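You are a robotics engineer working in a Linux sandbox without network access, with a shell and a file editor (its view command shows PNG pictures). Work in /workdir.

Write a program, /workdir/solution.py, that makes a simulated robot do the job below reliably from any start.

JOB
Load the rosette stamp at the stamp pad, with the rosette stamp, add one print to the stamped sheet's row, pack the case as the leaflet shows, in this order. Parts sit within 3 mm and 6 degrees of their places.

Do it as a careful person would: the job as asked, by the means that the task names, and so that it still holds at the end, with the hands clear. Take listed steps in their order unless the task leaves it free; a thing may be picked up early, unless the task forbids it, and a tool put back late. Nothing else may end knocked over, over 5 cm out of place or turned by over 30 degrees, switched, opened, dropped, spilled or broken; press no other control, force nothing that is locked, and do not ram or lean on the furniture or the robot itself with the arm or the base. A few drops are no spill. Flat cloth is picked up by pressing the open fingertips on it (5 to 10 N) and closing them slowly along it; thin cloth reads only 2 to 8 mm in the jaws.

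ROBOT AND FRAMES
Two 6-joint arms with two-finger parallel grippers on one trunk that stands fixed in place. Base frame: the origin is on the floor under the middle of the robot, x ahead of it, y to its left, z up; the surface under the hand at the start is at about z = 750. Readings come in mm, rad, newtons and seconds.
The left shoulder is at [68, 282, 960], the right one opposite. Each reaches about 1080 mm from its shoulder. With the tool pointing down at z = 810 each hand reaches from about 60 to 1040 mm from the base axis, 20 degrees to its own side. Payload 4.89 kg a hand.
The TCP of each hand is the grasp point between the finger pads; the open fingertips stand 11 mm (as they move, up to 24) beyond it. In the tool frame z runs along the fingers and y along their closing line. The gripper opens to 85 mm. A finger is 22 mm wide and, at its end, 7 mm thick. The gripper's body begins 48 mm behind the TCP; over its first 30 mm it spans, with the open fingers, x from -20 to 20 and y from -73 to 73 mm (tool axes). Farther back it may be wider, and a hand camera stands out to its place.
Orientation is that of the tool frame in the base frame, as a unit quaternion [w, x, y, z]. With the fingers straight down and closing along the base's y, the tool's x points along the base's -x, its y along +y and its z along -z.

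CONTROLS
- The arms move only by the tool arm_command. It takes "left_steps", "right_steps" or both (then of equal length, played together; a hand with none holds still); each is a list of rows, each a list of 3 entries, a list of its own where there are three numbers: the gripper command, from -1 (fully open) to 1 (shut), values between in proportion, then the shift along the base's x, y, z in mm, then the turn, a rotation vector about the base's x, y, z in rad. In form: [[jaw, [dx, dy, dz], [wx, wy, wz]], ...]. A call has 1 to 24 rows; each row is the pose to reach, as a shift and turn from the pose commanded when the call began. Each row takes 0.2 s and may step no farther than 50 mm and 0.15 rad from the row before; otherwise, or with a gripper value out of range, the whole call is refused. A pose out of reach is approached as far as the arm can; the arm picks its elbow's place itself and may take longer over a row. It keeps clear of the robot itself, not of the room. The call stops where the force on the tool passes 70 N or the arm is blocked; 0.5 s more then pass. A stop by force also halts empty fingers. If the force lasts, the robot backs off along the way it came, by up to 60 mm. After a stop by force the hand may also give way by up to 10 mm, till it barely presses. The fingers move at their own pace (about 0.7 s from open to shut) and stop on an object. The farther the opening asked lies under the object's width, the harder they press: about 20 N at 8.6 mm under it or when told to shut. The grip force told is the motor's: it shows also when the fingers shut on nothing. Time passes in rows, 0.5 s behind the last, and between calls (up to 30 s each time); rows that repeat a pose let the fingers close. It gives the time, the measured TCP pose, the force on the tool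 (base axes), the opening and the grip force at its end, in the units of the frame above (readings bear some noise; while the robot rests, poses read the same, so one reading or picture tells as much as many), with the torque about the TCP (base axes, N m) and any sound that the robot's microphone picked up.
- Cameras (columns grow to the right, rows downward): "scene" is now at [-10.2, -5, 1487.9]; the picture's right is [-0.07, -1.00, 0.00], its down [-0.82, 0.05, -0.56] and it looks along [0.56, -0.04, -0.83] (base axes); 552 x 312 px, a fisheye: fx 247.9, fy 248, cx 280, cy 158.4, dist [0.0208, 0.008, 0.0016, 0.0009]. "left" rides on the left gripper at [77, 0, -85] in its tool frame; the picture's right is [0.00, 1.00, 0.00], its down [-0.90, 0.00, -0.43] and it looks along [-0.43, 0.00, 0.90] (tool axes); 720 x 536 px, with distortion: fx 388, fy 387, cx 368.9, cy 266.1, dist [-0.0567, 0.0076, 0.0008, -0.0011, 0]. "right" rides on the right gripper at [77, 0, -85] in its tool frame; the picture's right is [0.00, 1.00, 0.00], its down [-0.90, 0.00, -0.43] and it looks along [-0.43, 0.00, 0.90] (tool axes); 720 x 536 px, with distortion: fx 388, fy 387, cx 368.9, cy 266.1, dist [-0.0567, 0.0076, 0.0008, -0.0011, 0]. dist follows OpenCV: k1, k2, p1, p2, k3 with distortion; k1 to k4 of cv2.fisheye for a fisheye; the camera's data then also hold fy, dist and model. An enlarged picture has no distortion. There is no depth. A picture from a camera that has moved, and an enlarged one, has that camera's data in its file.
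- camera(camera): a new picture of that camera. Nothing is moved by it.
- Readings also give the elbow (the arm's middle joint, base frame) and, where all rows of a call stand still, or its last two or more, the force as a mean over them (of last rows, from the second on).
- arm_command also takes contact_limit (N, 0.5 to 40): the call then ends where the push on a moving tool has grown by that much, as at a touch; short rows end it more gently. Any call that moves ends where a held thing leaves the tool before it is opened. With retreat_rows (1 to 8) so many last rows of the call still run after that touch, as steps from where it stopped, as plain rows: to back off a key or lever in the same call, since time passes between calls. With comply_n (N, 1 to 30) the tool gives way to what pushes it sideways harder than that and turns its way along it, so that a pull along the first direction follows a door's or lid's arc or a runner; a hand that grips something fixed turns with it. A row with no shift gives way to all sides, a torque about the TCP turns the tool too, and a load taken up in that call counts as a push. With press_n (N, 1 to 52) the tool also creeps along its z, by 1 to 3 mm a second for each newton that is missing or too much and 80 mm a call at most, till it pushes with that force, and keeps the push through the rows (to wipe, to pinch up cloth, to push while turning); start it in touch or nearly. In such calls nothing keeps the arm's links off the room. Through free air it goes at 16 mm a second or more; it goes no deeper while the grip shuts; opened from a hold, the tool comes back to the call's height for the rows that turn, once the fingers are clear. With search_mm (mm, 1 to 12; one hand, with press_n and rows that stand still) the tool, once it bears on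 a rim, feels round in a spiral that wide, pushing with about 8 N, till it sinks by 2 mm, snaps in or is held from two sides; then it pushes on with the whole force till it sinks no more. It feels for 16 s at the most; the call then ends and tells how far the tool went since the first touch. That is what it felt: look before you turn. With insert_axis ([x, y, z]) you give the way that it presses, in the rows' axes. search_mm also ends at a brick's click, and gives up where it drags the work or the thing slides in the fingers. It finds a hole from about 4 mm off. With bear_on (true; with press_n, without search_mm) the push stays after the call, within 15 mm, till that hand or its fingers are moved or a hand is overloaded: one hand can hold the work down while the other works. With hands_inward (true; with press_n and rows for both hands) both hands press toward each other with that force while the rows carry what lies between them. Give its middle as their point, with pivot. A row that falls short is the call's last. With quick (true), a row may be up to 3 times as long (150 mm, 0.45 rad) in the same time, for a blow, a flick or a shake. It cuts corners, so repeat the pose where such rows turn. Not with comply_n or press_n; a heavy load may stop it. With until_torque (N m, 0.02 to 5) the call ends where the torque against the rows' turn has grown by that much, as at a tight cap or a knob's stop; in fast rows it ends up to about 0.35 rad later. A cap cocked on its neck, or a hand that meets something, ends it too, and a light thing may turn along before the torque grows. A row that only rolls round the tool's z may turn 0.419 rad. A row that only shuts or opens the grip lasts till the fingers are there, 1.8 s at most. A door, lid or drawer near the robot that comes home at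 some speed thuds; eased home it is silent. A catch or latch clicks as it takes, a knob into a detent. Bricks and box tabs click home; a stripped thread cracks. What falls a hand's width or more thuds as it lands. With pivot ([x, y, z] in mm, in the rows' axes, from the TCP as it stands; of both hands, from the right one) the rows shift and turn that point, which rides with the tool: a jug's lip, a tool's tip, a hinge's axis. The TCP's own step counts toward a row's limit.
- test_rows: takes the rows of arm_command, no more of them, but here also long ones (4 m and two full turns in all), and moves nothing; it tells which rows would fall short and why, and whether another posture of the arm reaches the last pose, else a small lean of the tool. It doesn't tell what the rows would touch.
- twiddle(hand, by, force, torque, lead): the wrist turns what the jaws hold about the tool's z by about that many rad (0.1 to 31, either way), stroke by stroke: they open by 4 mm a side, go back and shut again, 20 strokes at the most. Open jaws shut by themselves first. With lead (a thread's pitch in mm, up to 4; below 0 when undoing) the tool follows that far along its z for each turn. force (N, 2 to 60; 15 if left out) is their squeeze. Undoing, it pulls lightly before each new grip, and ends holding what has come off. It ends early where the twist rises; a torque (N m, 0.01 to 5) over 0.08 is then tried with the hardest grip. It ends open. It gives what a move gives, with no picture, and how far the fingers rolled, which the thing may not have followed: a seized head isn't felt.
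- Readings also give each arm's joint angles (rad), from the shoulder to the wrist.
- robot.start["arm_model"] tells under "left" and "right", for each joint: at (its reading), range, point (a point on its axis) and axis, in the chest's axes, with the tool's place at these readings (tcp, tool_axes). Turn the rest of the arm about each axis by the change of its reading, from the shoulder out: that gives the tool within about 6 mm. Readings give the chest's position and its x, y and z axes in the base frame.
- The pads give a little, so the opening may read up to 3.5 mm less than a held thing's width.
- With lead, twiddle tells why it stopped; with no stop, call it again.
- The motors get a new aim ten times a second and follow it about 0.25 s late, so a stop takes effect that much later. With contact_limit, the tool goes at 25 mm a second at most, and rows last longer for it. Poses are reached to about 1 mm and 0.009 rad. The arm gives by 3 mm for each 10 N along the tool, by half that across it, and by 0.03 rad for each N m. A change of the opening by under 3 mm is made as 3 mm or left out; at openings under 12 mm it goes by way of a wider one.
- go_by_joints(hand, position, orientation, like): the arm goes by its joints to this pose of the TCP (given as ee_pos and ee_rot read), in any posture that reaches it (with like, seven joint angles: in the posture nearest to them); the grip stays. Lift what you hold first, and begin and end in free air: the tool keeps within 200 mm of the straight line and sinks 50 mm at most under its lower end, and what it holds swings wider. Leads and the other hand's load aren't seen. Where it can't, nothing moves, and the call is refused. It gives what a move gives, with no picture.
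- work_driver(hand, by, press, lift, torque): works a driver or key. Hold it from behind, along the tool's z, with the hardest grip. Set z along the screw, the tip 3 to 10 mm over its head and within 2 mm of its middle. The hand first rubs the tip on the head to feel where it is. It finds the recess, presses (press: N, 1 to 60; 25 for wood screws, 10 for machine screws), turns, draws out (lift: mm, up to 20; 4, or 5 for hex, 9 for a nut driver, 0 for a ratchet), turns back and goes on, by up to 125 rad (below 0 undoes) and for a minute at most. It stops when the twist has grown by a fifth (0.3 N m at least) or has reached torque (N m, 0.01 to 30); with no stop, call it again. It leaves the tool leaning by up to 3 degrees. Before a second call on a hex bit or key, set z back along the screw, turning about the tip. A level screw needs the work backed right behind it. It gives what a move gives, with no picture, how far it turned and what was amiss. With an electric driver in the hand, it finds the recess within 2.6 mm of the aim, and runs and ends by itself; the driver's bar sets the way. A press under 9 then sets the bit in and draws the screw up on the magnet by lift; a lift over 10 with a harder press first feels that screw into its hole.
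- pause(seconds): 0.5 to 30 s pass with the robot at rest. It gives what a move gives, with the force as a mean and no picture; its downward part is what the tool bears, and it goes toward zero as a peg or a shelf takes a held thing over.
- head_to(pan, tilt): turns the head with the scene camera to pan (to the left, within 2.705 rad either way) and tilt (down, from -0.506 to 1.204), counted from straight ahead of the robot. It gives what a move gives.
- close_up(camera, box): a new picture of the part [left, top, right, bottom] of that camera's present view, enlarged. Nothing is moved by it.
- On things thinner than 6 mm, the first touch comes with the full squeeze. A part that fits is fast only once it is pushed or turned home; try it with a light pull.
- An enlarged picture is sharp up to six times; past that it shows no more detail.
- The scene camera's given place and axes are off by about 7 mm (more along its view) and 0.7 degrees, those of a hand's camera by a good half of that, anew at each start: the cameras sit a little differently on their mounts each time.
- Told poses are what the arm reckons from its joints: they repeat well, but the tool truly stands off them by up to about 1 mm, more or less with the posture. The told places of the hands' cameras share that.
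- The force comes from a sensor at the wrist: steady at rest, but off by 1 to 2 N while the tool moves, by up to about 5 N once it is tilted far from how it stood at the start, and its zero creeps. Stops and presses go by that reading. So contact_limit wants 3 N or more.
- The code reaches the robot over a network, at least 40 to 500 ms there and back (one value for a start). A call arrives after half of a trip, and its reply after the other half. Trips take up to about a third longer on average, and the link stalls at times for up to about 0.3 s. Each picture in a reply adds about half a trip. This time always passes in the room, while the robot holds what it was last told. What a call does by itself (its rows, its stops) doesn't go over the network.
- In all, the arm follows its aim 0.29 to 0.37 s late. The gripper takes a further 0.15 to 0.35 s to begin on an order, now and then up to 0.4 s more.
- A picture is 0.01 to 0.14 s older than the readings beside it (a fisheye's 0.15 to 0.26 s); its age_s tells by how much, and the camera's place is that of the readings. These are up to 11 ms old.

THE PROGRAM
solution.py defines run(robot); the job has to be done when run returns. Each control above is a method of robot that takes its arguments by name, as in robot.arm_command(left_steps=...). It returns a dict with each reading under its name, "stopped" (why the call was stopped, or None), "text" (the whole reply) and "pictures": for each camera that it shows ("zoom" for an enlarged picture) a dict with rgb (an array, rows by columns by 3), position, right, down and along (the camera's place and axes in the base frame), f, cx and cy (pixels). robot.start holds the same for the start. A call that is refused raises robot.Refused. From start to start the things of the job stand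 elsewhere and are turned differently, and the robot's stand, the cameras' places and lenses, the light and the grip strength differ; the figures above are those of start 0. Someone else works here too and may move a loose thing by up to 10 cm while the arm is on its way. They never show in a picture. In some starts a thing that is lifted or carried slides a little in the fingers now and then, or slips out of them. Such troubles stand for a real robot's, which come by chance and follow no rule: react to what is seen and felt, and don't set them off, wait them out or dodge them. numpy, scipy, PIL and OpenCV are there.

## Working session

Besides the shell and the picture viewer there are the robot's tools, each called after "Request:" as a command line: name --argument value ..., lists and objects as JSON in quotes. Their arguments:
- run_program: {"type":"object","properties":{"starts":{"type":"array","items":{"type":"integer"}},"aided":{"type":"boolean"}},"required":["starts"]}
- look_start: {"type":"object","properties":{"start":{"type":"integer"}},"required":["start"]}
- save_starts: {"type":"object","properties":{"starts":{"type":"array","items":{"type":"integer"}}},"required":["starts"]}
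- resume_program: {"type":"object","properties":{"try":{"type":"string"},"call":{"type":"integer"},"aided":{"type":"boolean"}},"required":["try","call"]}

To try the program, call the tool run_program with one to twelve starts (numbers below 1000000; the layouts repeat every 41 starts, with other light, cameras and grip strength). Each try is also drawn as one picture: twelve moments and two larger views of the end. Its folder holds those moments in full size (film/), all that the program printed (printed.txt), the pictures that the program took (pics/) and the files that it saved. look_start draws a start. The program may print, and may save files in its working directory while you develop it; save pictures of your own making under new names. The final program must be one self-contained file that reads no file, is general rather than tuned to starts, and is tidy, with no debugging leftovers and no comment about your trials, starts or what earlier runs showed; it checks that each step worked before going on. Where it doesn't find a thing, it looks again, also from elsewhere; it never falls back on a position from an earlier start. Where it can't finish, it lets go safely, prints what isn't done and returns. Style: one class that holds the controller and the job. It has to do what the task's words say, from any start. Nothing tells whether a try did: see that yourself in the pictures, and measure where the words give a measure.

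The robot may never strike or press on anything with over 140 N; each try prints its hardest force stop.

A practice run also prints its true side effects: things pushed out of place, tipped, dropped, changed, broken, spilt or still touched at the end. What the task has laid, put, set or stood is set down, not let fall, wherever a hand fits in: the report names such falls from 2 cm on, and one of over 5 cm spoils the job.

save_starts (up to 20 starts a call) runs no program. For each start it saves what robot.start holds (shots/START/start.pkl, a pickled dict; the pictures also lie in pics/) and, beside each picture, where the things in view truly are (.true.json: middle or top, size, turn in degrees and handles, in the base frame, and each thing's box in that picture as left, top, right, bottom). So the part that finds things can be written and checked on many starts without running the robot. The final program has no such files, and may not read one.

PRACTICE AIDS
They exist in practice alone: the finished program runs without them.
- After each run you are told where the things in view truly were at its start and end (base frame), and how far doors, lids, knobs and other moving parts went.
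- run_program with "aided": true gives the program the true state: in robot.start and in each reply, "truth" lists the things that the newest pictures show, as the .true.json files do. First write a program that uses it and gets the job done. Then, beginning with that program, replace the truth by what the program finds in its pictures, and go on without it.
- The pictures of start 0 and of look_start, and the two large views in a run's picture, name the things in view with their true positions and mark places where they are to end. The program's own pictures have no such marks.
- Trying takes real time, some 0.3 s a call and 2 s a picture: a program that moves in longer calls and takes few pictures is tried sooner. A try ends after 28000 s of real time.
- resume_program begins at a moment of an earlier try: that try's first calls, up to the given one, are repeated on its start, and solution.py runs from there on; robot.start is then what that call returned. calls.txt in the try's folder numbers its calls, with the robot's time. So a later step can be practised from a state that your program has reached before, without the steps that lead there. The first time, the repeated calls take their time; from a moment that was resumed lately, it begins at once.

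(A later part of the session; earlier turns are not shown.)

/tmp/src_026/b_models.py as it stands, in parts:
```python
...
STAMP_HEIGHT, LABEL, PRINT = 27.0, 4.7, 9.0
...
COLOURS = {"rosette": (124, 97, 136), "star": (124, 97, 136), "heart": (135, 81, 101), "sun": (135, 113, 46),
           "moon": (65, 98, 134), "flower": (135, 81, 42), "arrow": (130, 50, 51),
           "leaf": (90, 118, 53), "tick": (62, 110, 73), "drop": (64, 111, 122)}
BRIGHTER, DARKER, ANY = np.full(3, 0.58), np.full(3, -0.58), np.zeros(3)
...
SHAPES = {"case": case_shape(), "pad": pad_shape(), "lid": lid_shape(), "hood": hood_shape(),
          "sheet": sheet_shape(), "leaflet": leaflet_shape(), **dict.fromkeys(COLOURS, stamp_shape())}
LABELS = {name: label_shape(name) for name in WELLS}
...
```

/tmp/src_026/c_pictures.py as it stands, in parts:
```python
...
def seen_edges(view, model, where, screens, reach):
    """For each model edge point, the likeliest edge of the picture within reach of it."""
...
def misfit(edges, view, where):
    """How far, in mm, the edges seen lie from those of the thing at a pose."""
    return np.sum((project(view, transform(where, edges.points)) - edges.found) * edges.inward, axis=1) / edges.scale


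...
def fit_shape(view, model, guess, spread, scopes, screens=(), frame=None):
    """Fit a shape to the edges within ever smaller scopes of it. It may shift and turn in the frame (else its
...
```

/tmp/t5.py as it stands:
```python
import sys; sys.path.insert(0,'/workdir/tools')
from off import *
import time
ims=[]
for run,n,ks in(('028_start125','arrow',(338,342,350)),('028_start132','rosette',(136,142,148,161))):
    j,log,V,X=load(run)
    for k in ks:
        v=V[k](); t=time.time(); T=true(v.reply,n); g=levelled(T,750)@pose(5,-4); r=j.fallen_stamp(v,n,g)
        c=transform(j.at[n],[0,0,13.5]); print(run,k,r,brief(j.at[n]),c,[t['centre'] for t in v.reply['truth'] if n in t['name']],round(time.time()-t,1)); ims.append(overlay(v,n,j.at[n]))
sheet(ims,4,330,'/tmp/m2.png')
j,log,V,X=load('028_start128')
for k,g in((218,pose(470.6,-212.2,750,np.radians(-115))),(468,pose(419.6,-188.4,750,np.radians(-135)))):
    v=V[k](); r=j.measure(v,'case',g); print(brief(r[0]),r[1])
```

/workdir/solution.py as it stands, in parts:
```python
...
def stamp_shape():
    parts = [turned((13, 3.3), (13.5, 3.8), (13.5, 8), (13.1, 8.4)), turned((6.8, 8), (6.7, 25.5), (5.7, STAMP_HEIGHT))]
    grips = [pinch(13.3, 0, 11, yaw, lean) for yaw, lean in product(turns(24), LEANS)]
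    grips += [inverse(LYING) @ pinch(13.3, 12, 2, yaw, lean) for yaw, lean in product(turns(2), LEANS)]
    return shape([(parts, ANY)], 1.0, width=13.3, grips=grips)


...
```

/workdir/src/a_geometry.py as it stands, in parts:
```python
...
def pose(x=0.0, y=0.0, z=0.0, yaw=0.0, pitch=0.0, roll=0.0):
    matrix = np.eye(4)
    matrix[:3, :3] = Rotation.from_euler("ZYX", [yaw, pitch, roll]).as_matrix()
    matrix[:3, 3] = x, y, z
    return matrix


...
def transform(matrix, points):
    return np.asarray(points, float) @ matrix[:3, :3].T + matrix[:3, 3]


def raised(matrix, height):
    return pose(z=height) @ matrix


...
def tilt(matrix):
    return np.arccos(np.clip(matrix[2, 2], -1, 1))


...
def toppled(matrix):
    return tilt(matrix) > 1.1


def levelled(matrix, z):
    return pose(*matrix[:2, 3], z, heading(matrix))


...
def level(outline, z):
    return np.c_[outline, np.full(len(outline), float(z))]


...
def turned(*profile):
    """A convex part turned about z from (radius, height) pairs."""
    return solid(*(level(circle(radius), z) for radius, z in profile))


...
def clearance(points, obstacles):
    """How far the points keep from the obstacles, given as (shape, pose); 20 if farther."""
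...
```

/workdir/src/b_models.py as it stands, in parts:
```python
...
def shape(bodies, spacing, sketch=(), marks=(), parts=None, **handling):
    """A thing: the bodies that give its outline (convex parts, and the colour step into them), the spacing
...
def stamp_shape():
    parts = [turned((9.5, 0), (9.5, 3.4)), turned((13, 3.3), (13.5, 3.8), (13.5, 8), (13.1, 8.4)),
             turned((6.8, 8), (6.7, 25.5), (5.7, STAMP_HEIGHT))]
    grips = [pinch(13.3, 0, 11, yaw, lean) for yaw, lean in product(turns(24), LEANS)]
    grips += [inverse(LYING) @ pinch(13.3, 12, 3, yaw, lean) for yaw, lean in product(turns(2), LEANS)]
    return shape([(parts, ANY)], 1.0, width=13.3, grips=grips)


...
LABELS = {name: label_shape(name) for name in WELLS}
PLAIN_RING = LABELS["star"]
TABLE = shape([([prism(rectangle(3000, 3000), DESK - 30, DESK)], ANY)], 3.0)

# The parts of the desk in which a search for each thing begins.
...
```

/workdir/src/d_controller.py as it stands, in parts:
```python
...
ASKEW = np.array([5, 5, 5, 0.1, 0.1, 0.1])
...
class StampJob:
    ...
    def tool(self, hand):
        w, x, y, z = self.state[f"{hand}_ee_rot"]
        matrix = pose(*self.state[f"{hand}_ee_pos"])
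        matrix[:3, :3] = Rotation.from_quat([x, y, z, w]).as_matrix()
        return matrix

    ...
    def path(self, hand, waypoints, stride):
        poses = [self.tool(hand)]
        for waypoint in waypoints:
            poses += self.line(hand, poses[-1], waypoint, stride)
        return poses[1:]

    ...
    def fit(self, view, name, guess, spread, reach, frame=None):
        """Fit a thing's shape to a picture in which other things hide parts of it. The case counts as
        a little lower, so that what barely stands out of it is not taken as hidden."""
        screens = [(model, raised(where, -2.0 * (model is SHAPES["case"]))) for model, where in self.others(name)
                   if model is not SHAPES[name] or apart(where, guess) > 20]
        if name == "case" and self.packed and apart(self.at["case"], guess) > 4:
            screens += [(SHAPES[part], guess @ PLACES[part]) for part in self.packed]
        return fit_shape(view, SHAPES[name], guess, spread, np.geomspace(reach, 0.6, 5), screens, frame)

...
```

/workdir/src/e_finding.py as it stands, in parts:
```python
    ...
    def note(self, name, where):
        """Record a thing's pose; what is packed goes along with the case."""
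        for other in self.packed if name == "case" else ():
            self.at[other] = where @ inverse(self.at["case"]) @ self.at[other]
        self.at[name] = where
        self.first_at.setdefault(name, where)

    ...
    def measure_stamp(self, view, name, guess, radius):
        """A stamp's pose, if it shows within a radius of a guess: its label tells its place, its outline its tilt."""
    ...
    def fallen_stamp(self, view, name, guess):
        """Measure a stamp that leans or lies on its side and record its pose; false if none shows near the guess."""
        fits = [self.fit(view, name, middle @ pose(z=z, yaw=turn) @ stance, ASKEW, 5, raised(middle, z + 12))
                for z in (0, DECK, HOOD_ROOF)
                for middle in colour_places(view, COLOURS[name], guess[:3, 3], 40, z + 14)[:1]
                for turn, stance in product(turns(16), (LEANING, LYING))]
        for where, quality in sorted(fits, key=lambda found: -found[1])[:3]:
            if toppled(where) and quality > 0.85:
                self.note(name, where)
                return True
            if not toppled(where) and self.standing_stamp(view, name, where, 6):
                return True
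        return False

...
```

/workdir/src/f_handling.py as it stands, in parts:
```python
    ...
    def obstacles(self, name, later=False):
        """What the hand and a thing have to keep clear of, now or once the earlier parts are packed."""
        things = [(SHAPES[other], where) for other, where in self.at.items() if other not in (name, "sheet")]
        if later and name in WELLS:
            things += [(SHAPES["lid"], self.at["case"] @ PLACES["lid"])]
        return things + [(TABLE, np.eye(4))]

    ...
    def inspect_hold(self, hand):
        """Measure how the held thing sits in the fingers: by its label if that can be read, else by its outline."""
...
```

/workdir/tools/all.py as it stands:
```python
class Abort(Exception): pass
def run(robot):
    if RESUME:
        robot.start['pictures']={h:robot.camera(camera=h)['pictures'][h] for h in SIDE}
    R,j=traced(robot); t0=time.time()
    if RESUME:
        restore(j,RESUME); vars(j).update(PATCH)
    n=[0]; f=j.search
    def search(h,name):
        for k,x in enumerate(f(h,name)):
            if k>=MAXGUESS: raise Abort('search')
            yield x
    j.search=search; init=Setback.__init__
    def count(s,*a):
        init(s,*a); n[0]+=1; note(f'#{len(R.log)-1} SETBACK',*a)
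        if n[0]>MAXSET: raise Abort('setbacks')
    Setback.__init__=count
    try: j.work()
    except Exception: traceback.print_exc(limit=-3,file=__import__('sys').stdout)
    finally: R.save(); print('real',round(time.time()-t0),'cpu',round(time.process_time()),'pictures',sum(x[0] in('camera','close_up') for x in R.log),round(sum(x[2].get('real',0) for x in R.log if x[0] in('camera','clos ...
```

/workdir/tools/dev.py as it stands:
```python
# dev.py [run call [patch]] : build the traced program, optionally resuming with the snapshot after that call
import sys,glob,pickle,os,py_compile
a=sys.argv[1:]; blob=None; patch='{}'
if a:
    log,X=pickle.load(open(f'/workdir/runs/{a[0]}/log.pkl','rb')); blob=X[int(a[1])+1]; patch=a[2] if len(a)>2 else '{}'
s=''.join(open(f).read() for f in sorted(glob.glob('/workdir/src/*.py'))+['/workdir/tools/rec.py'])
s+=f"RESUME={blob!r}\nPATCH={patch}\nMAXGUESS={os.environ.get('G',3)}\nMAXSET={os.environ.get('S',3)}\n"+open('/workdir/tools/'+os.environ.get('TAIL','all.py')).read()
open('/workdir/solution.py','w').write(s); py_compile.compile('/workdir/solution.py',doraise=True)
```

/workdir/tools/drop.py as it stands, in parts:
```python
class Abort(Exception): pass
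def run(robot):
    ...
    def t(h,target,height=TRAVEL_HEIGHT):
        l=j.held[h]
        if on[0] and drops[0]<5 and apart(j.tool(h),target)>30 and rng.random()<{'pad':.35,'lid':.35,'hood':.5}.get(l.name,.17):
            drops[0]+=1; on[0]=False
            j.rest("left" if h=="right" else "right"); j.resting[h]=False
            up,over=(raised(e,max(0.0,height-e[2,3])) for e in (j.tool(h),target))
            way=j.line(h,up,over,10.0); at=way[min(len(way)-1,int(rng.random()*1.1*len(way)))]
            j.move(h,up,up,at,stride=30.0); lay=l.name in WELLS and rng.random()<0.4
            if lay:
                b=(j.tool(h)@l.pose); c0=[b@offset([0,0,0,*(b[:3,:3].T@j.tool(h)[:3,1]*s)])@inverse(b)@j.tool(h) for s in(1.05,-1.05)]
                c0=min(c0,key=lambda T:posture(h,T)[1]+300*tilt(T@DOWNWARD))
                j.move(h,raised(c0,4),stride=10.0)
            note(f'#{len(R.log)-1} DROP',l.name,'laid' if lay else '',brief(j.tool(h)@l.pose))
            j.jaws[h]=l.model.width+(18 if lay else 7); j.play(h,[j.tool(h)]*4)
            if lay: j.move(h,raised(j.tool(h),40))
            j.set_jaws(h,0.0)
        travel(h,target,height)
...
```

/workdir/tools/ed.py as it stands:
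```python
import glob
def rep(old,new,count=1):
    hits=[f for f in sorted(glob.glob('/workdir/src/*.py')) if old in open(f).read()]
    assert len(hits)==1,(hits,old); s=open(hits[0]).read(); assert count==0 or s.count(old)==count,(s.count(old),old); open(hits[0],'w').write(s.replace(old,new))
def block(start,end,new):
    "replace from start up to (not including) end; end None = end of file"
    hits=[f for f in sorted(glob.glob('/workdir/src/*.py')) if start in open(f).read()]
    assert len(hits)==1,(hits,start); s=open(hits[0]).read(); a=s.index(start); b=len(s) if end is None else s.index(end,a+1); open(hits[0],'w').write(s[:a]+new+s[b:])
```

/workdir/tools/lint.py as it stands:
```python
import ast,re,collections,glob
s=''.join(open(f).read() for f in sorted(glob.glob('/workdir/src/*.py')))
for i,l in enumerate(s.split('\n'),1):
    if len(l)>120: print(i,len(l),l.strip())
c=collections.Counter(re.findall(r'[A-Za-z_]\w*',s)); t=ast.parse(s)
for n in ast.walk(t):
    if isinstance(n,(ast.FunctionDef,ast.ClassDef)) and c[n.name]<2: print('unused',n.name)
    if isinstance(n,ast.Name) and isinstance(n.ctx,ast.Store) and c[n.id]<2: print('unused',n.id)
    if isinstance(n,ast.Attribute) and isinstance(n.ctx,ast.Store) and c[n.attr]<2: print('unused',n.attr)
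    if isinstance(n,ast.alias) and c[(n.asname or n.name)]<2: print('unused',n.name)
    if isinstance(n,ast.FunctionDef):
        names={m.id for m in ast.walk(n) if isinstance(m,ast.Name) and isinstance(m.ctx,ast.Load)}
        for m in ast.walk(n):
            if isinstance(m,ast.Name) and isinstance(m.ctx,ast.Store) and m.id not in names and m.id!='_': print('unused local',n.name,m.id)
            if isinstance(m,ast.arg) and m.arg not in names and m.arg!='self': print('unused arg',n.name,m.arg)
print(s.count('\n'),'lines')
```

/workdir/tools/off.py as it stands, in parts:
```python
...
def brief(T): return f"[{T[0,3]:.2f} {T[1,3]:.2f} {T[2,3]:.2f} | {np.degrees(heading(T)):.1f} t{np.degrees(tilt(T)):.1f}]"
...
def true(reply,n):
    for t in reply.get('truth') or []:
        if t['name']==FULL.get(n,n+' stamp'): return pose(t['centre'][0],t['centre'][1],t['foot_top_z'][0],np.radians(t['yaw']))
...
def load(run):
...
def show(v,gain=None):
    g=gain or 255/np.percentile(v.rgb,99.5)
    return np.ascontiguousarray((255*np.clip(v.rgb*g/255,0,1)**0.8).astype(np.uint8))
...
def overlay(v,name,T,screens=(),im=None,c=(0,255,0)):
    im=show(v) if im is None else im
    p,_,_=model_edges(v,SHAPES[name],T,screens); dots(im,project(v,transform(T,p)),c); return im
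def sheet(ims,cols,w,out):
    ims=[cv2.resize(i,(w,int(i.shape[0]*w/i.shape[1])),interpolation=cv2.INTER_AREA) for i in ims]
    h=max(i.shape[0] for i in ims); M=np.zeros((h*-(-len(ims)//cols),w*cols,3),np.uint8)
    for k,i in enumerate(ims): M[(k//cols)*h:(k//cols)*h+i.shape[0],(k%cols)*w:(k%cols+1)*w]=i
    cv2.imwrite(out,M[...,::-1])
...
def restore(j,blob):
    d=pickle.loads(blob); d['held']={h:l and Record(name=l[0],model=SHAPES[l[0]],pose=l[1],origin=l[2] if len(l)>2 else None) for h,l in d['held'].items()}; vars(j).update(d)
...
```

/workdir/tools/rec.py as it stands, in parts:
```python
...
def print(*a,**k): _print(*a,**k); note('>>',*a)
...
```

View /tmp/m.png

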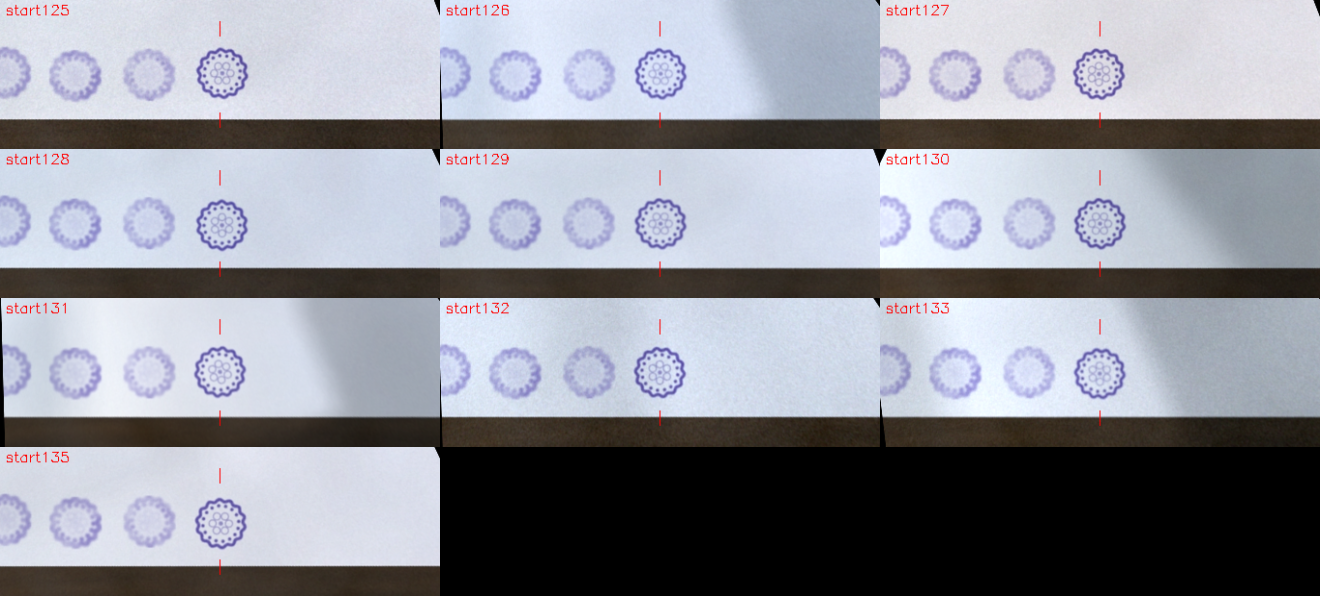

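```bash
cd /workdir; grep -E "rosette" runs/026_start112/trace.txt | cut -c1-150 | sed -n 2,16p; python3 - <<'EOF'
import sys; sys.path.insert(0,'/workdir/tools')
from off import *
j,log,V,X=load('026_start112'); ims=[]
for k in (79,88,117):
    v=V[k](); l=j.held[v.hand]; g=v.tool@l.pose; j.look_at=lambda *a:v
    print('label',[None if (r:=j.measure_stamp(v,'rosette',raised(g,-s),12)) is None else brief(r) for s in (0,4,8)])
    j.inspect_hold(v.hand); new=v.tool@l.pose; restore(j,X[k+1]); old=v.tool@j.held[v.hand].pose
    print(k,'guess',brief(g),'old',brief(old),'new',brief(new),[(t['centre'],t['tilt'],t['foot_top_z']) for t in v.reply['truth'] if 'rosette' in t['name']])
    im=overlay(v,'rosette',old); overlay(v,'rosette',new,(),im,(255,0,0)); ims.append(im)
sheet(ims,3,480,'/tmp/m.png')
EOF
```

```text
#71 t171 exam rosette True [874.0 87.3 750.9 | 62.0 t0.0] 1.00 true [874.0, 88.0] 750.0 -118.0 t0
#71 t171 grip rosette ('left', [-75.0, -29.0, 0.0], [-3.0, 11.0, 38.0])
#73 t175  still rosette True [874.0 87.1 750.8 | 62.0 t0.0] 1.00 true [874.0, 88.0] 750.0 -118.0 t0
#79 t189  hold rosette [0.5  0.4  0.84] [ 0.05  0.84 -0.17] 0.99 12.9 true [473.0, -154.0] 791.0 -150.0 t1
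#88 t209  hold rosette [-0.26 -0.43  0.71] [ 0.08  0.51 -0.13] 0.98 12.9 true [905.0, -76.0] 791.0 -121.0 t1
#94 t220  still rosette True [905.4 -76.6 750.9 | 59.8 t0.0] 1.00 true [906.0, -76.0] 750.0 -121.0 t0
#104 t239 exam rosette True [905.6 -76.9 750.5 | 59.8 t0.0] 0.99 true [906.0, -76.0] 750.0 -121.0 t0
#104 t239 grip rosette ('right', [-45.0, -14.0, 0.0], [-4.0, 4.0, 37.0])
#107 t252  still rosette True [906.0 -75.4 751.4 | 58.8 t0.0] 0.96 true [906.0, -76.0] 750.0 -121.0 t0
#117 t273  hold rosette [ 1.08 -1.16  1.85] [-0.8   0.14 -0.79] 1.00 12.9 true [557.0, 33.0] 789.0 -175.0 t0
#155 t366 exam rosette True [558.0 34.3 749.9 | 4.4 t0.0] 1.00 true [558.0, 34.0] 750.0 -176.0 t0
#155 t366 grip rosette ('right', [45.0, 0.0, 0.0], [-0.0, -0.0, 35.0])
#157 t369  still rosette True [557.9 34.0 750.2 | 4.4 t0.0] 1.00 true [558.0, 34.0] 750.0 -176.0 t0
#163 t383  hold rosette [ 0.2   0.17 -0.19] [-0.26  0.34  0.  ] 0.96 13.3 true [579.0, -343.0] 791.0 115.0 t0
#169 t396 exam rosette True [578.3 -343.2 756.2 | -64.6 t0.0] 0.93 true [578.0, -343.0] 756.0 115.0 t0
label [None, None, None]
79 guess [473.03 -154.07 791.68 | 30.2 t0.1] old [473.29 -153.75 790.70 | 30.3 t0.8] new [475.01 -155.11 790.72 | 30.3 t5.9] [([473.0, -154.0, 804.0], 1, [791.0, 818.0])]
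label [None, None, None]
88 guess [905.29 -76.10 791.23 | 59.8 t0.3] old [905.73 -76.66 790.74 | 59.9 t0.2] new [907.71 -77.20 790.95 | 59.9 t6.7] [([905.0, -76.0, 805.0], 1, [791.0, 819.0])]
label [None, None, None]
117 guess [557.83 34.00 791.95 | 4.5 t0.2] old [556.63 33.49 789.90 | 5.4 t0.4] new [557.20 32.87 788.98 | 4.5 t0.3] [([557.0, 33.0, 803.0], 0, [789.0, 816.0])]
```

View /tmp/m.png

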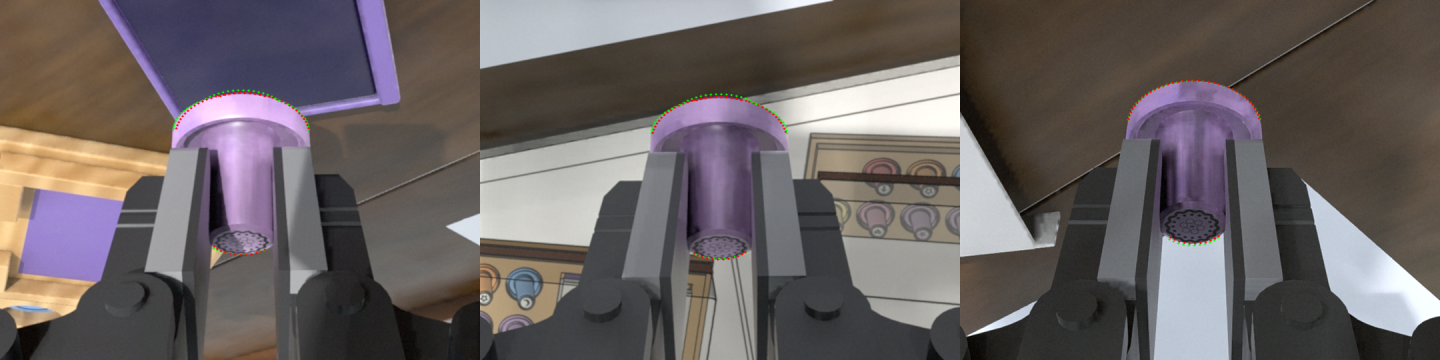

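```bash
cd /workdir; python3 - <<'EOF'
import sys; sys.path.insert(0,'/workdir/tools')
from off import *
j,log,V,X=load('028_start132')
base=SHAPES['star'].parts[1:]
for k in (136,148,161):
    v=V[k](); T=true(v.reply,'rosette'); j.fallen_stamp(v,'rosette',levelled(T,750)); T=j.at['rosette']
    out=[]
    for r,z in product((8.5,9,9.5,10),(0,0.5,1,1.5)):
        m=shape([([turned((r,z),(r,3.4))]+base,ANY)],1.0)
        w,q=fit_shape(v,m,T,ASKEW,(1.5,1,0.6,0.6)); e=seen_edges(v,m,w,(),1.0); out.append((round(np.sum(np.minimum(np.abs(misfit(e,v,w)),0.6)*e.weight)/e.weight.sum(),3),r,z,round(q,2)))
    print(k,[tuple(map(float,o)) for o in sorted(out)[:5]])
v=V[161](); cv2.imwrite('/tmp/m.png',cv2.resize(show(v)[150:350,250:470],None,fx=2.5,fy=2.5,interpolation=cv2.INTER_CUBIC)[...,::-1])
EOF
```

```text
136 [(0.054, 9.0, 0.0, 1.0), (0.07, 9.5, 0.5, 1.0), (0.08, 10.0, 0.5, 0.96), (0.084, 8.5, 0.0, 0.98), (0.102, 9.5, 0.0, 1.0)]
148 [(0.059, 9.0, 0.0, 1.0), (0.068, 9.5, 0.5, 1.0), (0.077, 10.0, 0.5, 0.98), (0.078, 8.5, 0.0, 0.98), (0.089, 9.5, 0.0, 1.0)]
161 [(0.048, 9.0, 0.0, 1.0), (0.057, 9.5, 0.5, 1.0), (0.068, 10.0, 0.5, 1.0), (0.078, 8.5, 0.0, 1.0), (0.079, 10.0, 1.0, 1.0)]
```

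```bash
cd /workdir/tools; cat > /tmp/e.py <<'EOF'
from ed import *
rep('turned((9.5, 0), (9.5, 3.4))','turned((8.9, 0.1), (PRINT, 3.4))')
rep('''def levelled(matrix, z):''','''def unspun(matrix):
    """The pose of a round thing that lies on its side, turned about its axis so that its y is level."""
    return pose(*matrix[:3, 3], np.arctan2(matrix[1, 2], matrix[0, 2]), tilt(matrix))


def levelled(matrix, z):''')
rep('''        self.at[name] = where
        self.first_at''','''        self.at[name] = unspun(where) if toppled(where) else where
        self.first_at''')
EOF
PYTHONPATH=. python3 /tmp/e.py; cd ..; python3 /tmp/t5.py | head -7; OMP_NUM_THREADS=1 timeout 570 python3 tools/regs.py '02[46]_*'
```

```text
028_start125 338 True [762.58 -151.69 759.60 | -80.7 t31.0] [ 769.53 -151.68  771.17] [[771.0, -152.0, 770.0]] 8.1
028_start125 342 True [762.71 -151.60 759.64 | -80.3 t31.0] [ 769.66 -151.6   771.22] [[771.0, -152.0, 770.0]] 8.8
028_start125 350 True [763.09 -151.46 759.80 | -80.4 t30.9] [ 770.03 -151.45  771.39] [[771.0, -152.0, 770.0]] 8.2
028_start132 136 True [579.64 41.15 778.13 | 126.4 t111.5] [587.09  31.03 773.19] [[587.0, 32.0, 773.0]] 6.0
028_start132 142 True [601.03 18.02 766.43 | -22.2 t111.7] [589.41  22.76 761.44] [[587.0, 32.0, 773.0]] 5.8
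028_start132 148 True [579.62 41.13 778.36 | 126.2 t111.7] [587.02  31.01 773.36] [[587.0, 32.0, 773.0]] 5.7
028_start132 161 True [535.35 -38.53 766.59 | 151.0 t111.4] [546.35 -44.62 761.67] [[547.0, -44.0, 761.0]] 5.9
622
024_start102 115 hold rosette d0.36 a0.2 q1
024_start104 91 hold rosette d0.42 a0.2 q1
024_start105 101 hold rosette d0.55 a0.2 q1
024_start106 129 hold rosette d0.26 a0.9 q1
024_start111 189 hold star d1.47 a2.1 q1
```

```bash
cd /workdir/tools; cat > /tmp/e.py <<'EOF'
from ed import *
rep('''        for where, quality in sorted(fits, key=lambda found: -found[1])[:3]:
''','''        fits = [(where, quality) for where, quality in fits
                if quality > 0.6 and clearance(transform(where, SHAPES[name].corners), self.obstacles(name)) > -3]
        for where, quality in sorted(fits, key=lambda found: -found[1])[:3]:
''')
EOF
PYTHONPATH=. python3 /tmp/e.py; sed -i 's/j.move(h,raised(c0,4),stride=10.0)/j.move(h,raised(j.tool(h),40),raised(c0,40),stride=10.0)/; s/for s in(1.05,-1.05)/for s in(1.15,-1.15)/; s/posture(h,T)\[1\]+300\*tilt/posture(h,T)[1]+900*tilt/; s/{.pad.:.35,.lid.:.35,.hood.:.5}.get(l.name,.17)/{"pad":.25,"lid":.25,"hood":.5}.get(l.name,.2)/; s/drops\[0\]<5/drops[0]<6/' drop.py; cd ..; python3 /tmp/t5.py | head -7; grep -E "#189 " runs/024_start111/trace.txt; python3 - <<'EOF'
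import sys; sys.path.insert(0,'/workdir/tools')
from off import *
j,log,V,X=load('024_start111'); k=189
v=V[k](); l=j.held[v.hand]; g=v.tool@l.pose; j.look_at=lambda *a:v
j.inspect_hold(v.hand); new=v.tool@l.pose; restore(j,X[k+1]); old=v.tool@j.held[v.hand].pose
print(k,'guess',brief(g),'old',brief(old),'new',brief(new),[(t['centre'],t['tilt'],t['foot_top_z']) for t in v.reply['truth'] if 'star' in t['name']])
EOF
S=30 G=14 TAIL=drop.py python3 tools/dev.py; cp -r src /tmp/src_029
```

```text
028_start125 338 True [762.58 -151.69 759.60 | -80.7 t31.0] [ 769.53 -151.68  771.17] [[771.0, -152.0, 770.0]] 7.0
028_start125 342 True [762.71 -151.60 759.64 | -80.3 t31.0] [ 769.66 -151.6   771.22] [[771.0, -152.0, 770.0]] 7.0
028_start125 350 True [763.09 -151.46 759.80 | -80.4 t30.9] [ 770.03 -151.45  771.39] [[771.0, -152.0, 770.0]] 7.0
028_start132 136 True [579.64 41.15 778.13 | 126.4 t111.5] [587.09  31.03 773.19] [[587.0, 32.0, 773.0]] 5.3
028_start132 142 False [579.68 41.14 777.99 | 114.4 t111.6] [587.12  31.04 773.01] [[587.0, 32.0, 773.0]] 5.0
028_start132 148 True [579.62 41.13 778.36 | 126.2 t111.7] [587.02  31.01 773.36] [[587.0, 32.0, 773.0]] 5.0
028_start132 161 True [535.35 -38.53 766.59 | 151.0 t111.4] [546.35 -44.62 761.67] [[547.0, -44.0, 761.0]] 5.5
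#189 t392  hold star [0.04 0.71 0.17] [-0.08  0.44  0.09] 1.00 12.7 true [668.0, -384.0] 792.0 -163.0 t1
189 guess [668.16 -384.51 792.25 | -18.9 t0.3] old [667.89 -383.85 792.08 | -18.9 t0.5] new [666.57 -384.05 792.68 | -19.9 t2.4] [([668.0, -384.0, 806.0], 1, [792.0, 820.0])]
```

```bash
cd /workdir/tools; cat > /tmp/e.py <<'EOF'
from ed import *
rep('turned((8.9, 0.1), (PRINT, 3.4))','turned((PRINT, 0.6), (PRINT, 3.4))')
EOF
PYTHONPATH=. python3 /tmp/e.py; cd ..; python3 /tmp/t5.py | head -7; OMP_NUM_THREADS=1 timeout 500 python3 tools/regs.py '02[46]_*'; S=30 G=14 TAIL=drop.py python3 tools/dev.py; rm -rf /tmp/src_029; cp -r src /tmp/src_029
```

```text
028_start125 338 True [762.58 -151.69 759.60 | -80.7 t31.0] [ 769.53 -151.68  771.17] [[771.0, -152.0, 770.0]] 7.0
028_start125 342 True [762.71 -151.60 759.64 | -80.3 t31.0] [ 769.66 -151.6   771.22] [[771.0, -152.0, 770.0]] 8.2
028_start125 350 True [763.09 -151.46 759.80 | -80.4 t30.9] [ 770.03 -151.45  771.39] [[771.0, -152.0, 770.0]] 7.9
028_start132 136 True [579.36 41.21 779.41 | 126.4 t112.3] [586.77  31.16 774.28] [[587.0, 32.0, 773.0]] 5.0
028_start132 142 False [579.68 41.14 777.99 | 114.4 t111.6] [587.12  31.04 773.01] [[587.0, 32.0, 773.0]] 4.8
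028_start132 148 True [579.49 41.19 779.25 | 126.3 t112.3] [586.88  31.12 774.13] [[587.0, 32.0, 773.0]] 5.3
028_start132 161 True [534.68 -38.27 769.41 | 151.8 t111.6] [545.74 -44.2  764.45] [[547.0, -44.0, 761.0]] 5.7
622
024_start102 87 hold rosette d1.38 a2.9 q1
024_start102 115 hold rosette d0.36 a0.2 q1
024_start105 101 hold rosette d0.55 a0.2 q1
024_start106 93 hold rosette d0.98 a0.9 q1
024_start106 102 hold rosette d0.19 a1.0 q1
024_start111 189 hold star d0.29 a0.8 q1
```

```bash
cd /workdir/tools; cat > /tmp/e.py <<'EOF'
from ed import *
rep('''    parts = [turned((PRINT, 0.6), (PRINT, 3.4)), turned((13, 3.3), (13.5, 3.8), (13.5, 8), (13.1, 8.4)),
             turned((6.8, 8), (6.7, 25.5), (5.7, STAMP_HEIGHT))]
''','''    parts = [turned((13, 3.3), (13.5, 3.8), (13.5, 8), (13.1, 8.4)), turned((6.8, 8), (6.7, 25.5), (5.7, STAMP_HEIGHT))]
''')
rep('''PLAIN_RING = LABELS["star"]
''','''PLAIN_RING = LABELS["star"]
STAMP_AND_DIE = shape([(SHAPES["star"].parts + [turned((PRINT, 0), (PRINT, 3.4))], ANY)], 1.0)
''')
rep('''        return fit_shape(view, SHAPES[name], guess, spread, np.geomspace(reach, 0.6, 5), screens, frame)''',
'''        outline = STAMP_AND_DIE if name in COLOURS and toppled(guess) else SHAPES[name]
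        return fit_shape(view, outline, guess, spread, np.geomspace(reach, 0.6, 5), screens, frame)''')
EOF
PYTHONPATH=. python3 /tmp/e.py; cd ..; python3 /tmp/t5.py | head -7; python3 tools/lint.py; S=30 G=14 TAIL=drop.py python3 tools/dev.py; rm -rf /tmp/src_029; cp -r src /tmp/src_029
```

```text
028_start125 338 True [762.58 -151.69 759.60 | -80.7 t31.0] [ 769.53 -151.68  771.17] [[771.0, -152.0, 770.0]] 7.5
028_start125 342 True [762.71 -151.60 759.64 | -80.3 t31.0] [ 769.66 -151.6   771.22] [[771.0, -152.0, 770.0]] 7.6
028_start125 350 True [763.09 -151.46 759.80 | -80.4 t30.9] [ 770.03 -151.45  771.39] [[771.0, -152.0, 770.0]] 7.6
028_start132 136 True [579.72 41.13 777.81 | 126.3 t111.3] [587.17  31.   772.91] [[587.0, 32.0, 773.0]] 5.4
028_start132 142 False [579.68 41.14 777.99 | 114.4 t111.6] [587.12  31.04 773.01] [[587.0, 32.0, 773.0]] 5.6
028_start132 148 True [579.66 41.10 778.01 | 126.2 t111.6] [587.07  30.97 773.05] [[587.0, 32.0, 773.0]] 5.5
028_start132 161 True [535.37 -38.66 766.34 | 151.6 t111.2] [546.44 -44.65 761.47] [[547.0, -44.0, 761.0]] 5.6
unused __init__
1435 lines
```

Request:
run_program --starts '[136,137,138,139,140,141,142,143,144,145,146,147]' --aided true

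```text
start 136: the program ran to its end; ended at 856 s after 455 calls; force stops 0; side effects: none; picture: runs/029_start136/film.png
truly, at the start (base frame, mm): rosette stamp middle [857.0, 194.0, 763.0], turned -102.0 degrees; stamp pad middle [796.0, 317.0, 757.0], turned -55.0 degrees; stamped sheet middle [722.0, 59.0, 750.0], its own corners [[574.0, 165.0, 750.0], [573.0, -45.0, 750.0], [870.0, -46.0, 750.0], [871.0, 164.0, 750.0]], 100% lying open; stamp case middle [501.0, -215.0, 756.0], turned -92.0 degrees; stamp pad lid middle [795.0, 316.0, 758.0], turned -55.0 degrees; star stamp middle [710.0, 195.0, 763.0], turned -61.0 degrees; heart stamp middle [813.0, -139.0, 767.0], turned -58.0 degrees; sun stamp middle [813.0, -186.0, 767.0], turned -94.0 degrees; moon stamp middle [818.0, -227.0, 767.0], turned -64.0 degrees; flower stamp middle [770.0, -144.0, 767.0], turned -58.0 degrees; arrow stamp middle [773.0, -230.0, 767.0], turned -74.0 degrees; clear hood middle [645.0, -205.0, 778.0], turned -80.0 degrees; drop stamp middle [778.0, -273.0, 767.0], turned -109.0 degrees; invoice middle [655.0, -425.0, 750.0], its own corners [[546.0, -357.0, 750.0], [554.0, -505.0, 750.0], [764.0, -494.0, 750.0], [756.0, -346.0, 750.0]], 100% lying open; tick stamp middle [821.0, -273.0, 767.0], turned -88.0 degrees; red ink pad lid middle [844.0, -395.0, 764.0], turned to -0.0 degrees (shut 0.0, open 125.0)
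truly, at the end (base frame, mm): rosette stamp middle [521.0, -222.0, 769.0], turned 87.0 degrees; stamp pad middle [504.0, -149.0, 763.0], turned -93.0 degrees; stamped sheet middle [722.0, 59.0, 750.0], its own corners [[574.0, 165.0, 750.0], [573.0, -45.0, 750.0], [870.0, -46.0, 750.0], [871.0, 164.0, 750.0]], 100% lying open; stamp case middle [501.0, -217.0, 756.0], turned -92.0 degrees; stamp pad lid middle [501.0, -149.0, 764.0], turned -92.0 degrees; star stamp middle [519.0, -255.0, 769.0], turned -93.0 degrees; heart stamp middle [518.0, -288.0, 769.0], turned -92.0 degrees; sun stamp middle [518.0, -321.0, 769.0], turned -153.0 degrees; moon stamp middle [482.0, -221.0, 769.0], turned -94.0 degrees; flower stamp middle [480.0, -254.0, 769.0], turned -167.0 degrees; arrow stamp middle [478.0, -287.0, 769.0], turned -96.0 degrees; clear hood middle [501.0, -216.0, 784.0], turned -92.0 degrees; rocker blotter middle [580.0, -615.0, 778.0], turned -84.0 degrees; seal press lever middle [620.0, -863.0, 832.0], turned to -0.0 degrees (shut 0.0, open 31.0); seal press die middle [620.0, -807.0, 770.0], slid to -0.0 (shut 0.0, open 4.0); phrase stamp middle [680.0, -585.0, 794.0], turned -95.0 degrees
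truly, parts that move: red ink pad lid turns from 0 (shut) to 125 (open) degrees: -0 at the start, -0 to -0 on the way, -0 at the end; phrase stamp wheel turns from 0 (shut) to 270 (open) degrees: 0 at the start, 0 to 0 on the way, 0 at the end; blue ink pad lid turns from 0 (shut) to 125 (open) degrees: -0 at the start, -0 to -0 on the way, -0 at the end; seal press lever turns from 0 (shut) to 31 (open) degrees: -0 at the start, -0 to -0 on the way, -0 at the end; seal press die slides from 0 (shut) to 4 (open) mm: -0 at the start, -0 to -0 on the way, -0 at the end
Trying again: the heart slipped out of the fingers.
Trying again: the hood slipped out of the fingers.
Trying again: the hood slipped out of the fingers.
Trying again: the hood slipped out of the fingers.
Trying again: the hood slipped out of the fingers.
Trying again: the hood slipped out of the fingers.
The print is made and the case is packed.
real 1185 cpu 130

start 137: the program ran to its end; ended at 1148 s after 532 calls; force stops 0; side effects: none; picture: runs/029_start137/film.png
truly, at the start (base frame, mm): rosette stamp middle [861.0, 200.0, 763.0], turned -113.0 degrees; stamp pad middle [808.0, 352.0, 757.0], turned -52.0 degrees; stamped sheet middle [722.0, 59.0, 750.0], its own corners [[574.0, 165.0, 750.0], [573.0, -45.0, 750.0], [870.0, -46.0, 750.0], [871.0, 164.0, 750.0]], 100% lying open; stamp case middle [500.0, -210.0, 756.0], turned -85.0 degrees; stamp pad lid middle [807.0, 351.0, 758.0], turned -52.0 degrees; star stamp middle [798.0, 235.0, 763.0], turned 3.0 degrees; heart stamp middle [827.0, -108.0, 767.0], turned -61.0 degrees; sun stamp middle [824.0, -154.0, 767.0], turned -97.0 degrees; moon stamp middle [827.0, -196.0, 767.0], turned -68.0 degrees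; flower stamp middle [784.0, -110.0, 767.0], turned -61.0 degrees; arrow stamp middle [781.0, -196.0, 767.0], turned -78.0 degrees; clear hood middle [660.0, -187.0, 778.0], turned -107.0 degrees; drop stamp middle [784.0, -240.0, 767.0], turned -112.0 degrees; leaf stamp middle [779.0, -158.0, 767.0], turned -64.0 degrees; picture stamp tray middle [805.0, -175.0, 756.0], turned -90.0 degrees; tick stamp middle [827.0, -242.0, 767.0], turned -91.0 degrees
truly, at the end (base frame, mm): rosette stamp middle [521.0, -214.0, 769.0], turned 95.0 degrees; stamp pad middle [494.0, -142.0, 763.0], turned -85.0 degrees; stamped sheet middle [722.0, 59.0, 750.0], its own corners [[574.0, 165.0, 750.0], [573.0, -45.0, 750.0], [870.0, -46.0, 750.0], [871.0, 164.0, 750.0]], 100% lying open; stamp case middle [500.0, -210.0, 756.0], turned -85.0 degrees; stamp pad lid middle [494.0, -142.0, 764.0], turned -85.0 degrees; star stamp middle [523.0, -246.0, 769.0], turned -85.0 degrees; heart stamp middle [527.0, -279.0, 769.0], turned -84.0 degrees; sun stamp middle [529.0, -312.0, 769.0], turned 35.0 degrees; moon stamp middle [481.0, -217.0, 769.0], turned -86.0 degrees; flower stamp middle [484.0, -250.0, 769.0], turned -158.0 degrees; arrow stamp middle [487.0, -283.0, 769.0], turned -85.0 degrees; clear hood middle [500.0, -209.0, 784.0], turned -85.0 degrees; rocker blotter middle [580.0, -615.0, 778.0], turned -84.0 degrees; seal press lever middle [620.0, -863.0, 832.0], turned to -0.0 degrees (shut 0.0, open 31.0); seal press die middle [620.0, -807.0, 770.0], slid to -0.0 (shut 0.0, open 4.0); phrase stamp middle [680.0, -585.0, 794.0], turned -95.0 degrees
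truly, parts that move: red ink pad lid turns from 0 (shut) to 125 (open) degrees: -0 at the start, -0 to -0 on the way, -0 at the end; phrase stamp wheel turns from 0 (shut) to 270 (open) degrees: 0 at the start, 0 to 0 on the way, 0 at the end; blue ink pad lid turns from 0 (shut) to 125 (open) degrees: -0 at the start, -0 to -0 on the way, -0 at the end; pre-inked stamp top slides from 0 (shut) to 8 (open) mm: -0 at the start, -0 to -0 on the way, -0 at the end; seal press lever turns from 0 (shut) to 31 (open) degrees: -0 at the start, -0 to -0 on the way, -0 at the end; seal press die slides from 0 (shut) to 4 (open) mm: -0 at the start, -0 to -0 on the way, -0 at the end
Trying again: the lid slipped out of the fingers.
Trying again: the rosette slipped out of the fingers.
Trying again: the rosette slipped out of the fingers.
Trying again: the rosette slipped out of the fingers.
Trying again: the star slipped out of the fingers.
Trying again: the sun slipped out of the fingers.
Trying again: the sun is nowhere to be seen.
Trying again: the sun is nowhere to be seen.
Trying again: the sun is nowhere to be seen.
Trying again: the sun is nowhere to be seen.
Trying again: the sun is nowhere to be seen.
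Trying again: the arrow slipped out of the fingers.
Trying again: the hood slipped out of the fingers.
The print is made and the case is packed.
real 1603 cpu 226

start 138: the program ran to its end; ended at 796 s after 413 calls; force stops 0; side effects: none; picture: runs/029_start138/film.png
truly, at the start (base frame, mm): rosette stamp middle [860.0, 106.0, 763.0], turned -120.0 degrees; stamp pad middle [818.0, 196.0, 757.0], turned -40.0 degrees; stamped sheet middle [772.0, -91.0, 750.0], its own corners [[624.0, 15.0, 750.0], [623.0, -195.0, 750.0], [920.0, -196.0, 750.0], [921.0, 14.0, 750.0]], 100% lying open; stamp case middle [559.0, -371.0, 756.0], turned -93.0 degrees; stamp pad lid middle [818.0, 195.0, 758.0], turned -40.0 degrees; star stamp middle [705.0, 76.0, 763.0], turned -122.0 degrees; heart stamp middle [871.0, -247.0, 767.0], turned -58.0 degrees; sun stamp middle [871.0, -294.0, 767.0], turned -93.0 degrees; moon stamp middle [877.0, -335.0, 767.0], turned -64.0 degrees; flower stamp middle [828.0, -252.0, 767.0], turned -57.0 degrees; arrow stamp middle [832.0, -339.0, 767.0], turned -74.0 degrees; clear hood middle [695.0, -346.0, 778.0], turned -99.0 degrees; leaf stamp middle [827.0, -300.0, 767.0], turned -60.0 degrees; drop stamp middle [837.0, -382.0, 767.0], turned -108.0 degrees; invoice middle [705.0, -575.0, 750.0], its own corners [[596.0, -507.0, 750.0], [604.0, -655.0, 750.0], [814.0, -644.0, 750.0], [806.0, -496.0, 750.0]], 100% lying open; picture stamp tray middle [854.0, -316.0, 756.0], turned -86.0 degrees
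truly, at the end (base frame, mm): rosette stamp middle [578.0, -378.0, 769.0], turned 87.0 degrees; stamp pad middle [563.0, -304.0, 763.0], turned -93.0 degrees; stamped sheet middle [772.0, -91.0, 750.0], its own corners [[624.0, 15.0, 750.0], [623.0, -195.0, 750.0], [920.0, -196.0, 750.0], [921.0, 14.0, 750.0]], 100% lying open; stamp case middle [559.0, -371.0, 756.0], turned -93.0 degrees; stamp pad lid middle [562.0, -303.0, 764.0], turned -93.0 degrees; star stamp middle [576.0, -411.0, 769.0], turned 123.0 degrees; heart stamp middle [574.0, -444.0, 769.0], turned -92.0 degrees; sun stamp middle [573.0, -477.0, 769.0], turned -123.0 degrees; moon stamp middle [538.0, -376.0, 769.0], turned -93.0 degrees; flower stamp middle [536.0, -409.0, 769.0], turned -93.0 degrees; arrow stamp middle [535.0, -441.0, 769.0], turned -94.0 degrees; clear hood middle [559.0, -370.0, 784.0], turned -93.0 degrees; rocker blotter middle [630.0, -765.0, 778.0], turned -84.0 degrees
truly, parts that move: red ink pad lid turns from 0 (shut) to 125 (open) degrees: -0 at the start, -0 to -0 on the way, -0 at the end; phrase stamp wheel turns from 0 (shut) to 270 (open) degrees: 0 at the start, 0 to 0 on the way, 0 at the end; pre-inked stamp top slides from 0 (shut) to 8 (open) mm: -0 at the start, -0 to -0 on the way, -0 at the end; blue ink pad lid turns from 0 (shut) to 125 (open) degrees: -0 at the start, -0 to -0 on the way, -0 at the end
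Trying again: the lid slipped out of the fingers.
Trying again: the pad is not where it was seen.
Trying again: the pad slipped out of the fingers.
Trying again: the lid slipped out of the fingers.
Trying again: the heart slipped out of the fingers.
Trying again: the hood slipped out of the fingers.
Trying again: the hood slipped out of the fingers.
Trying again: the hood slipped out of the fingers.
The print is made and the case is packed.
real 1069 cpu 94

start 139: the program ran to its end; ended at 754 s after 343 calls; force stops 0; side effects: none; picture: runs/029_start139/film.png
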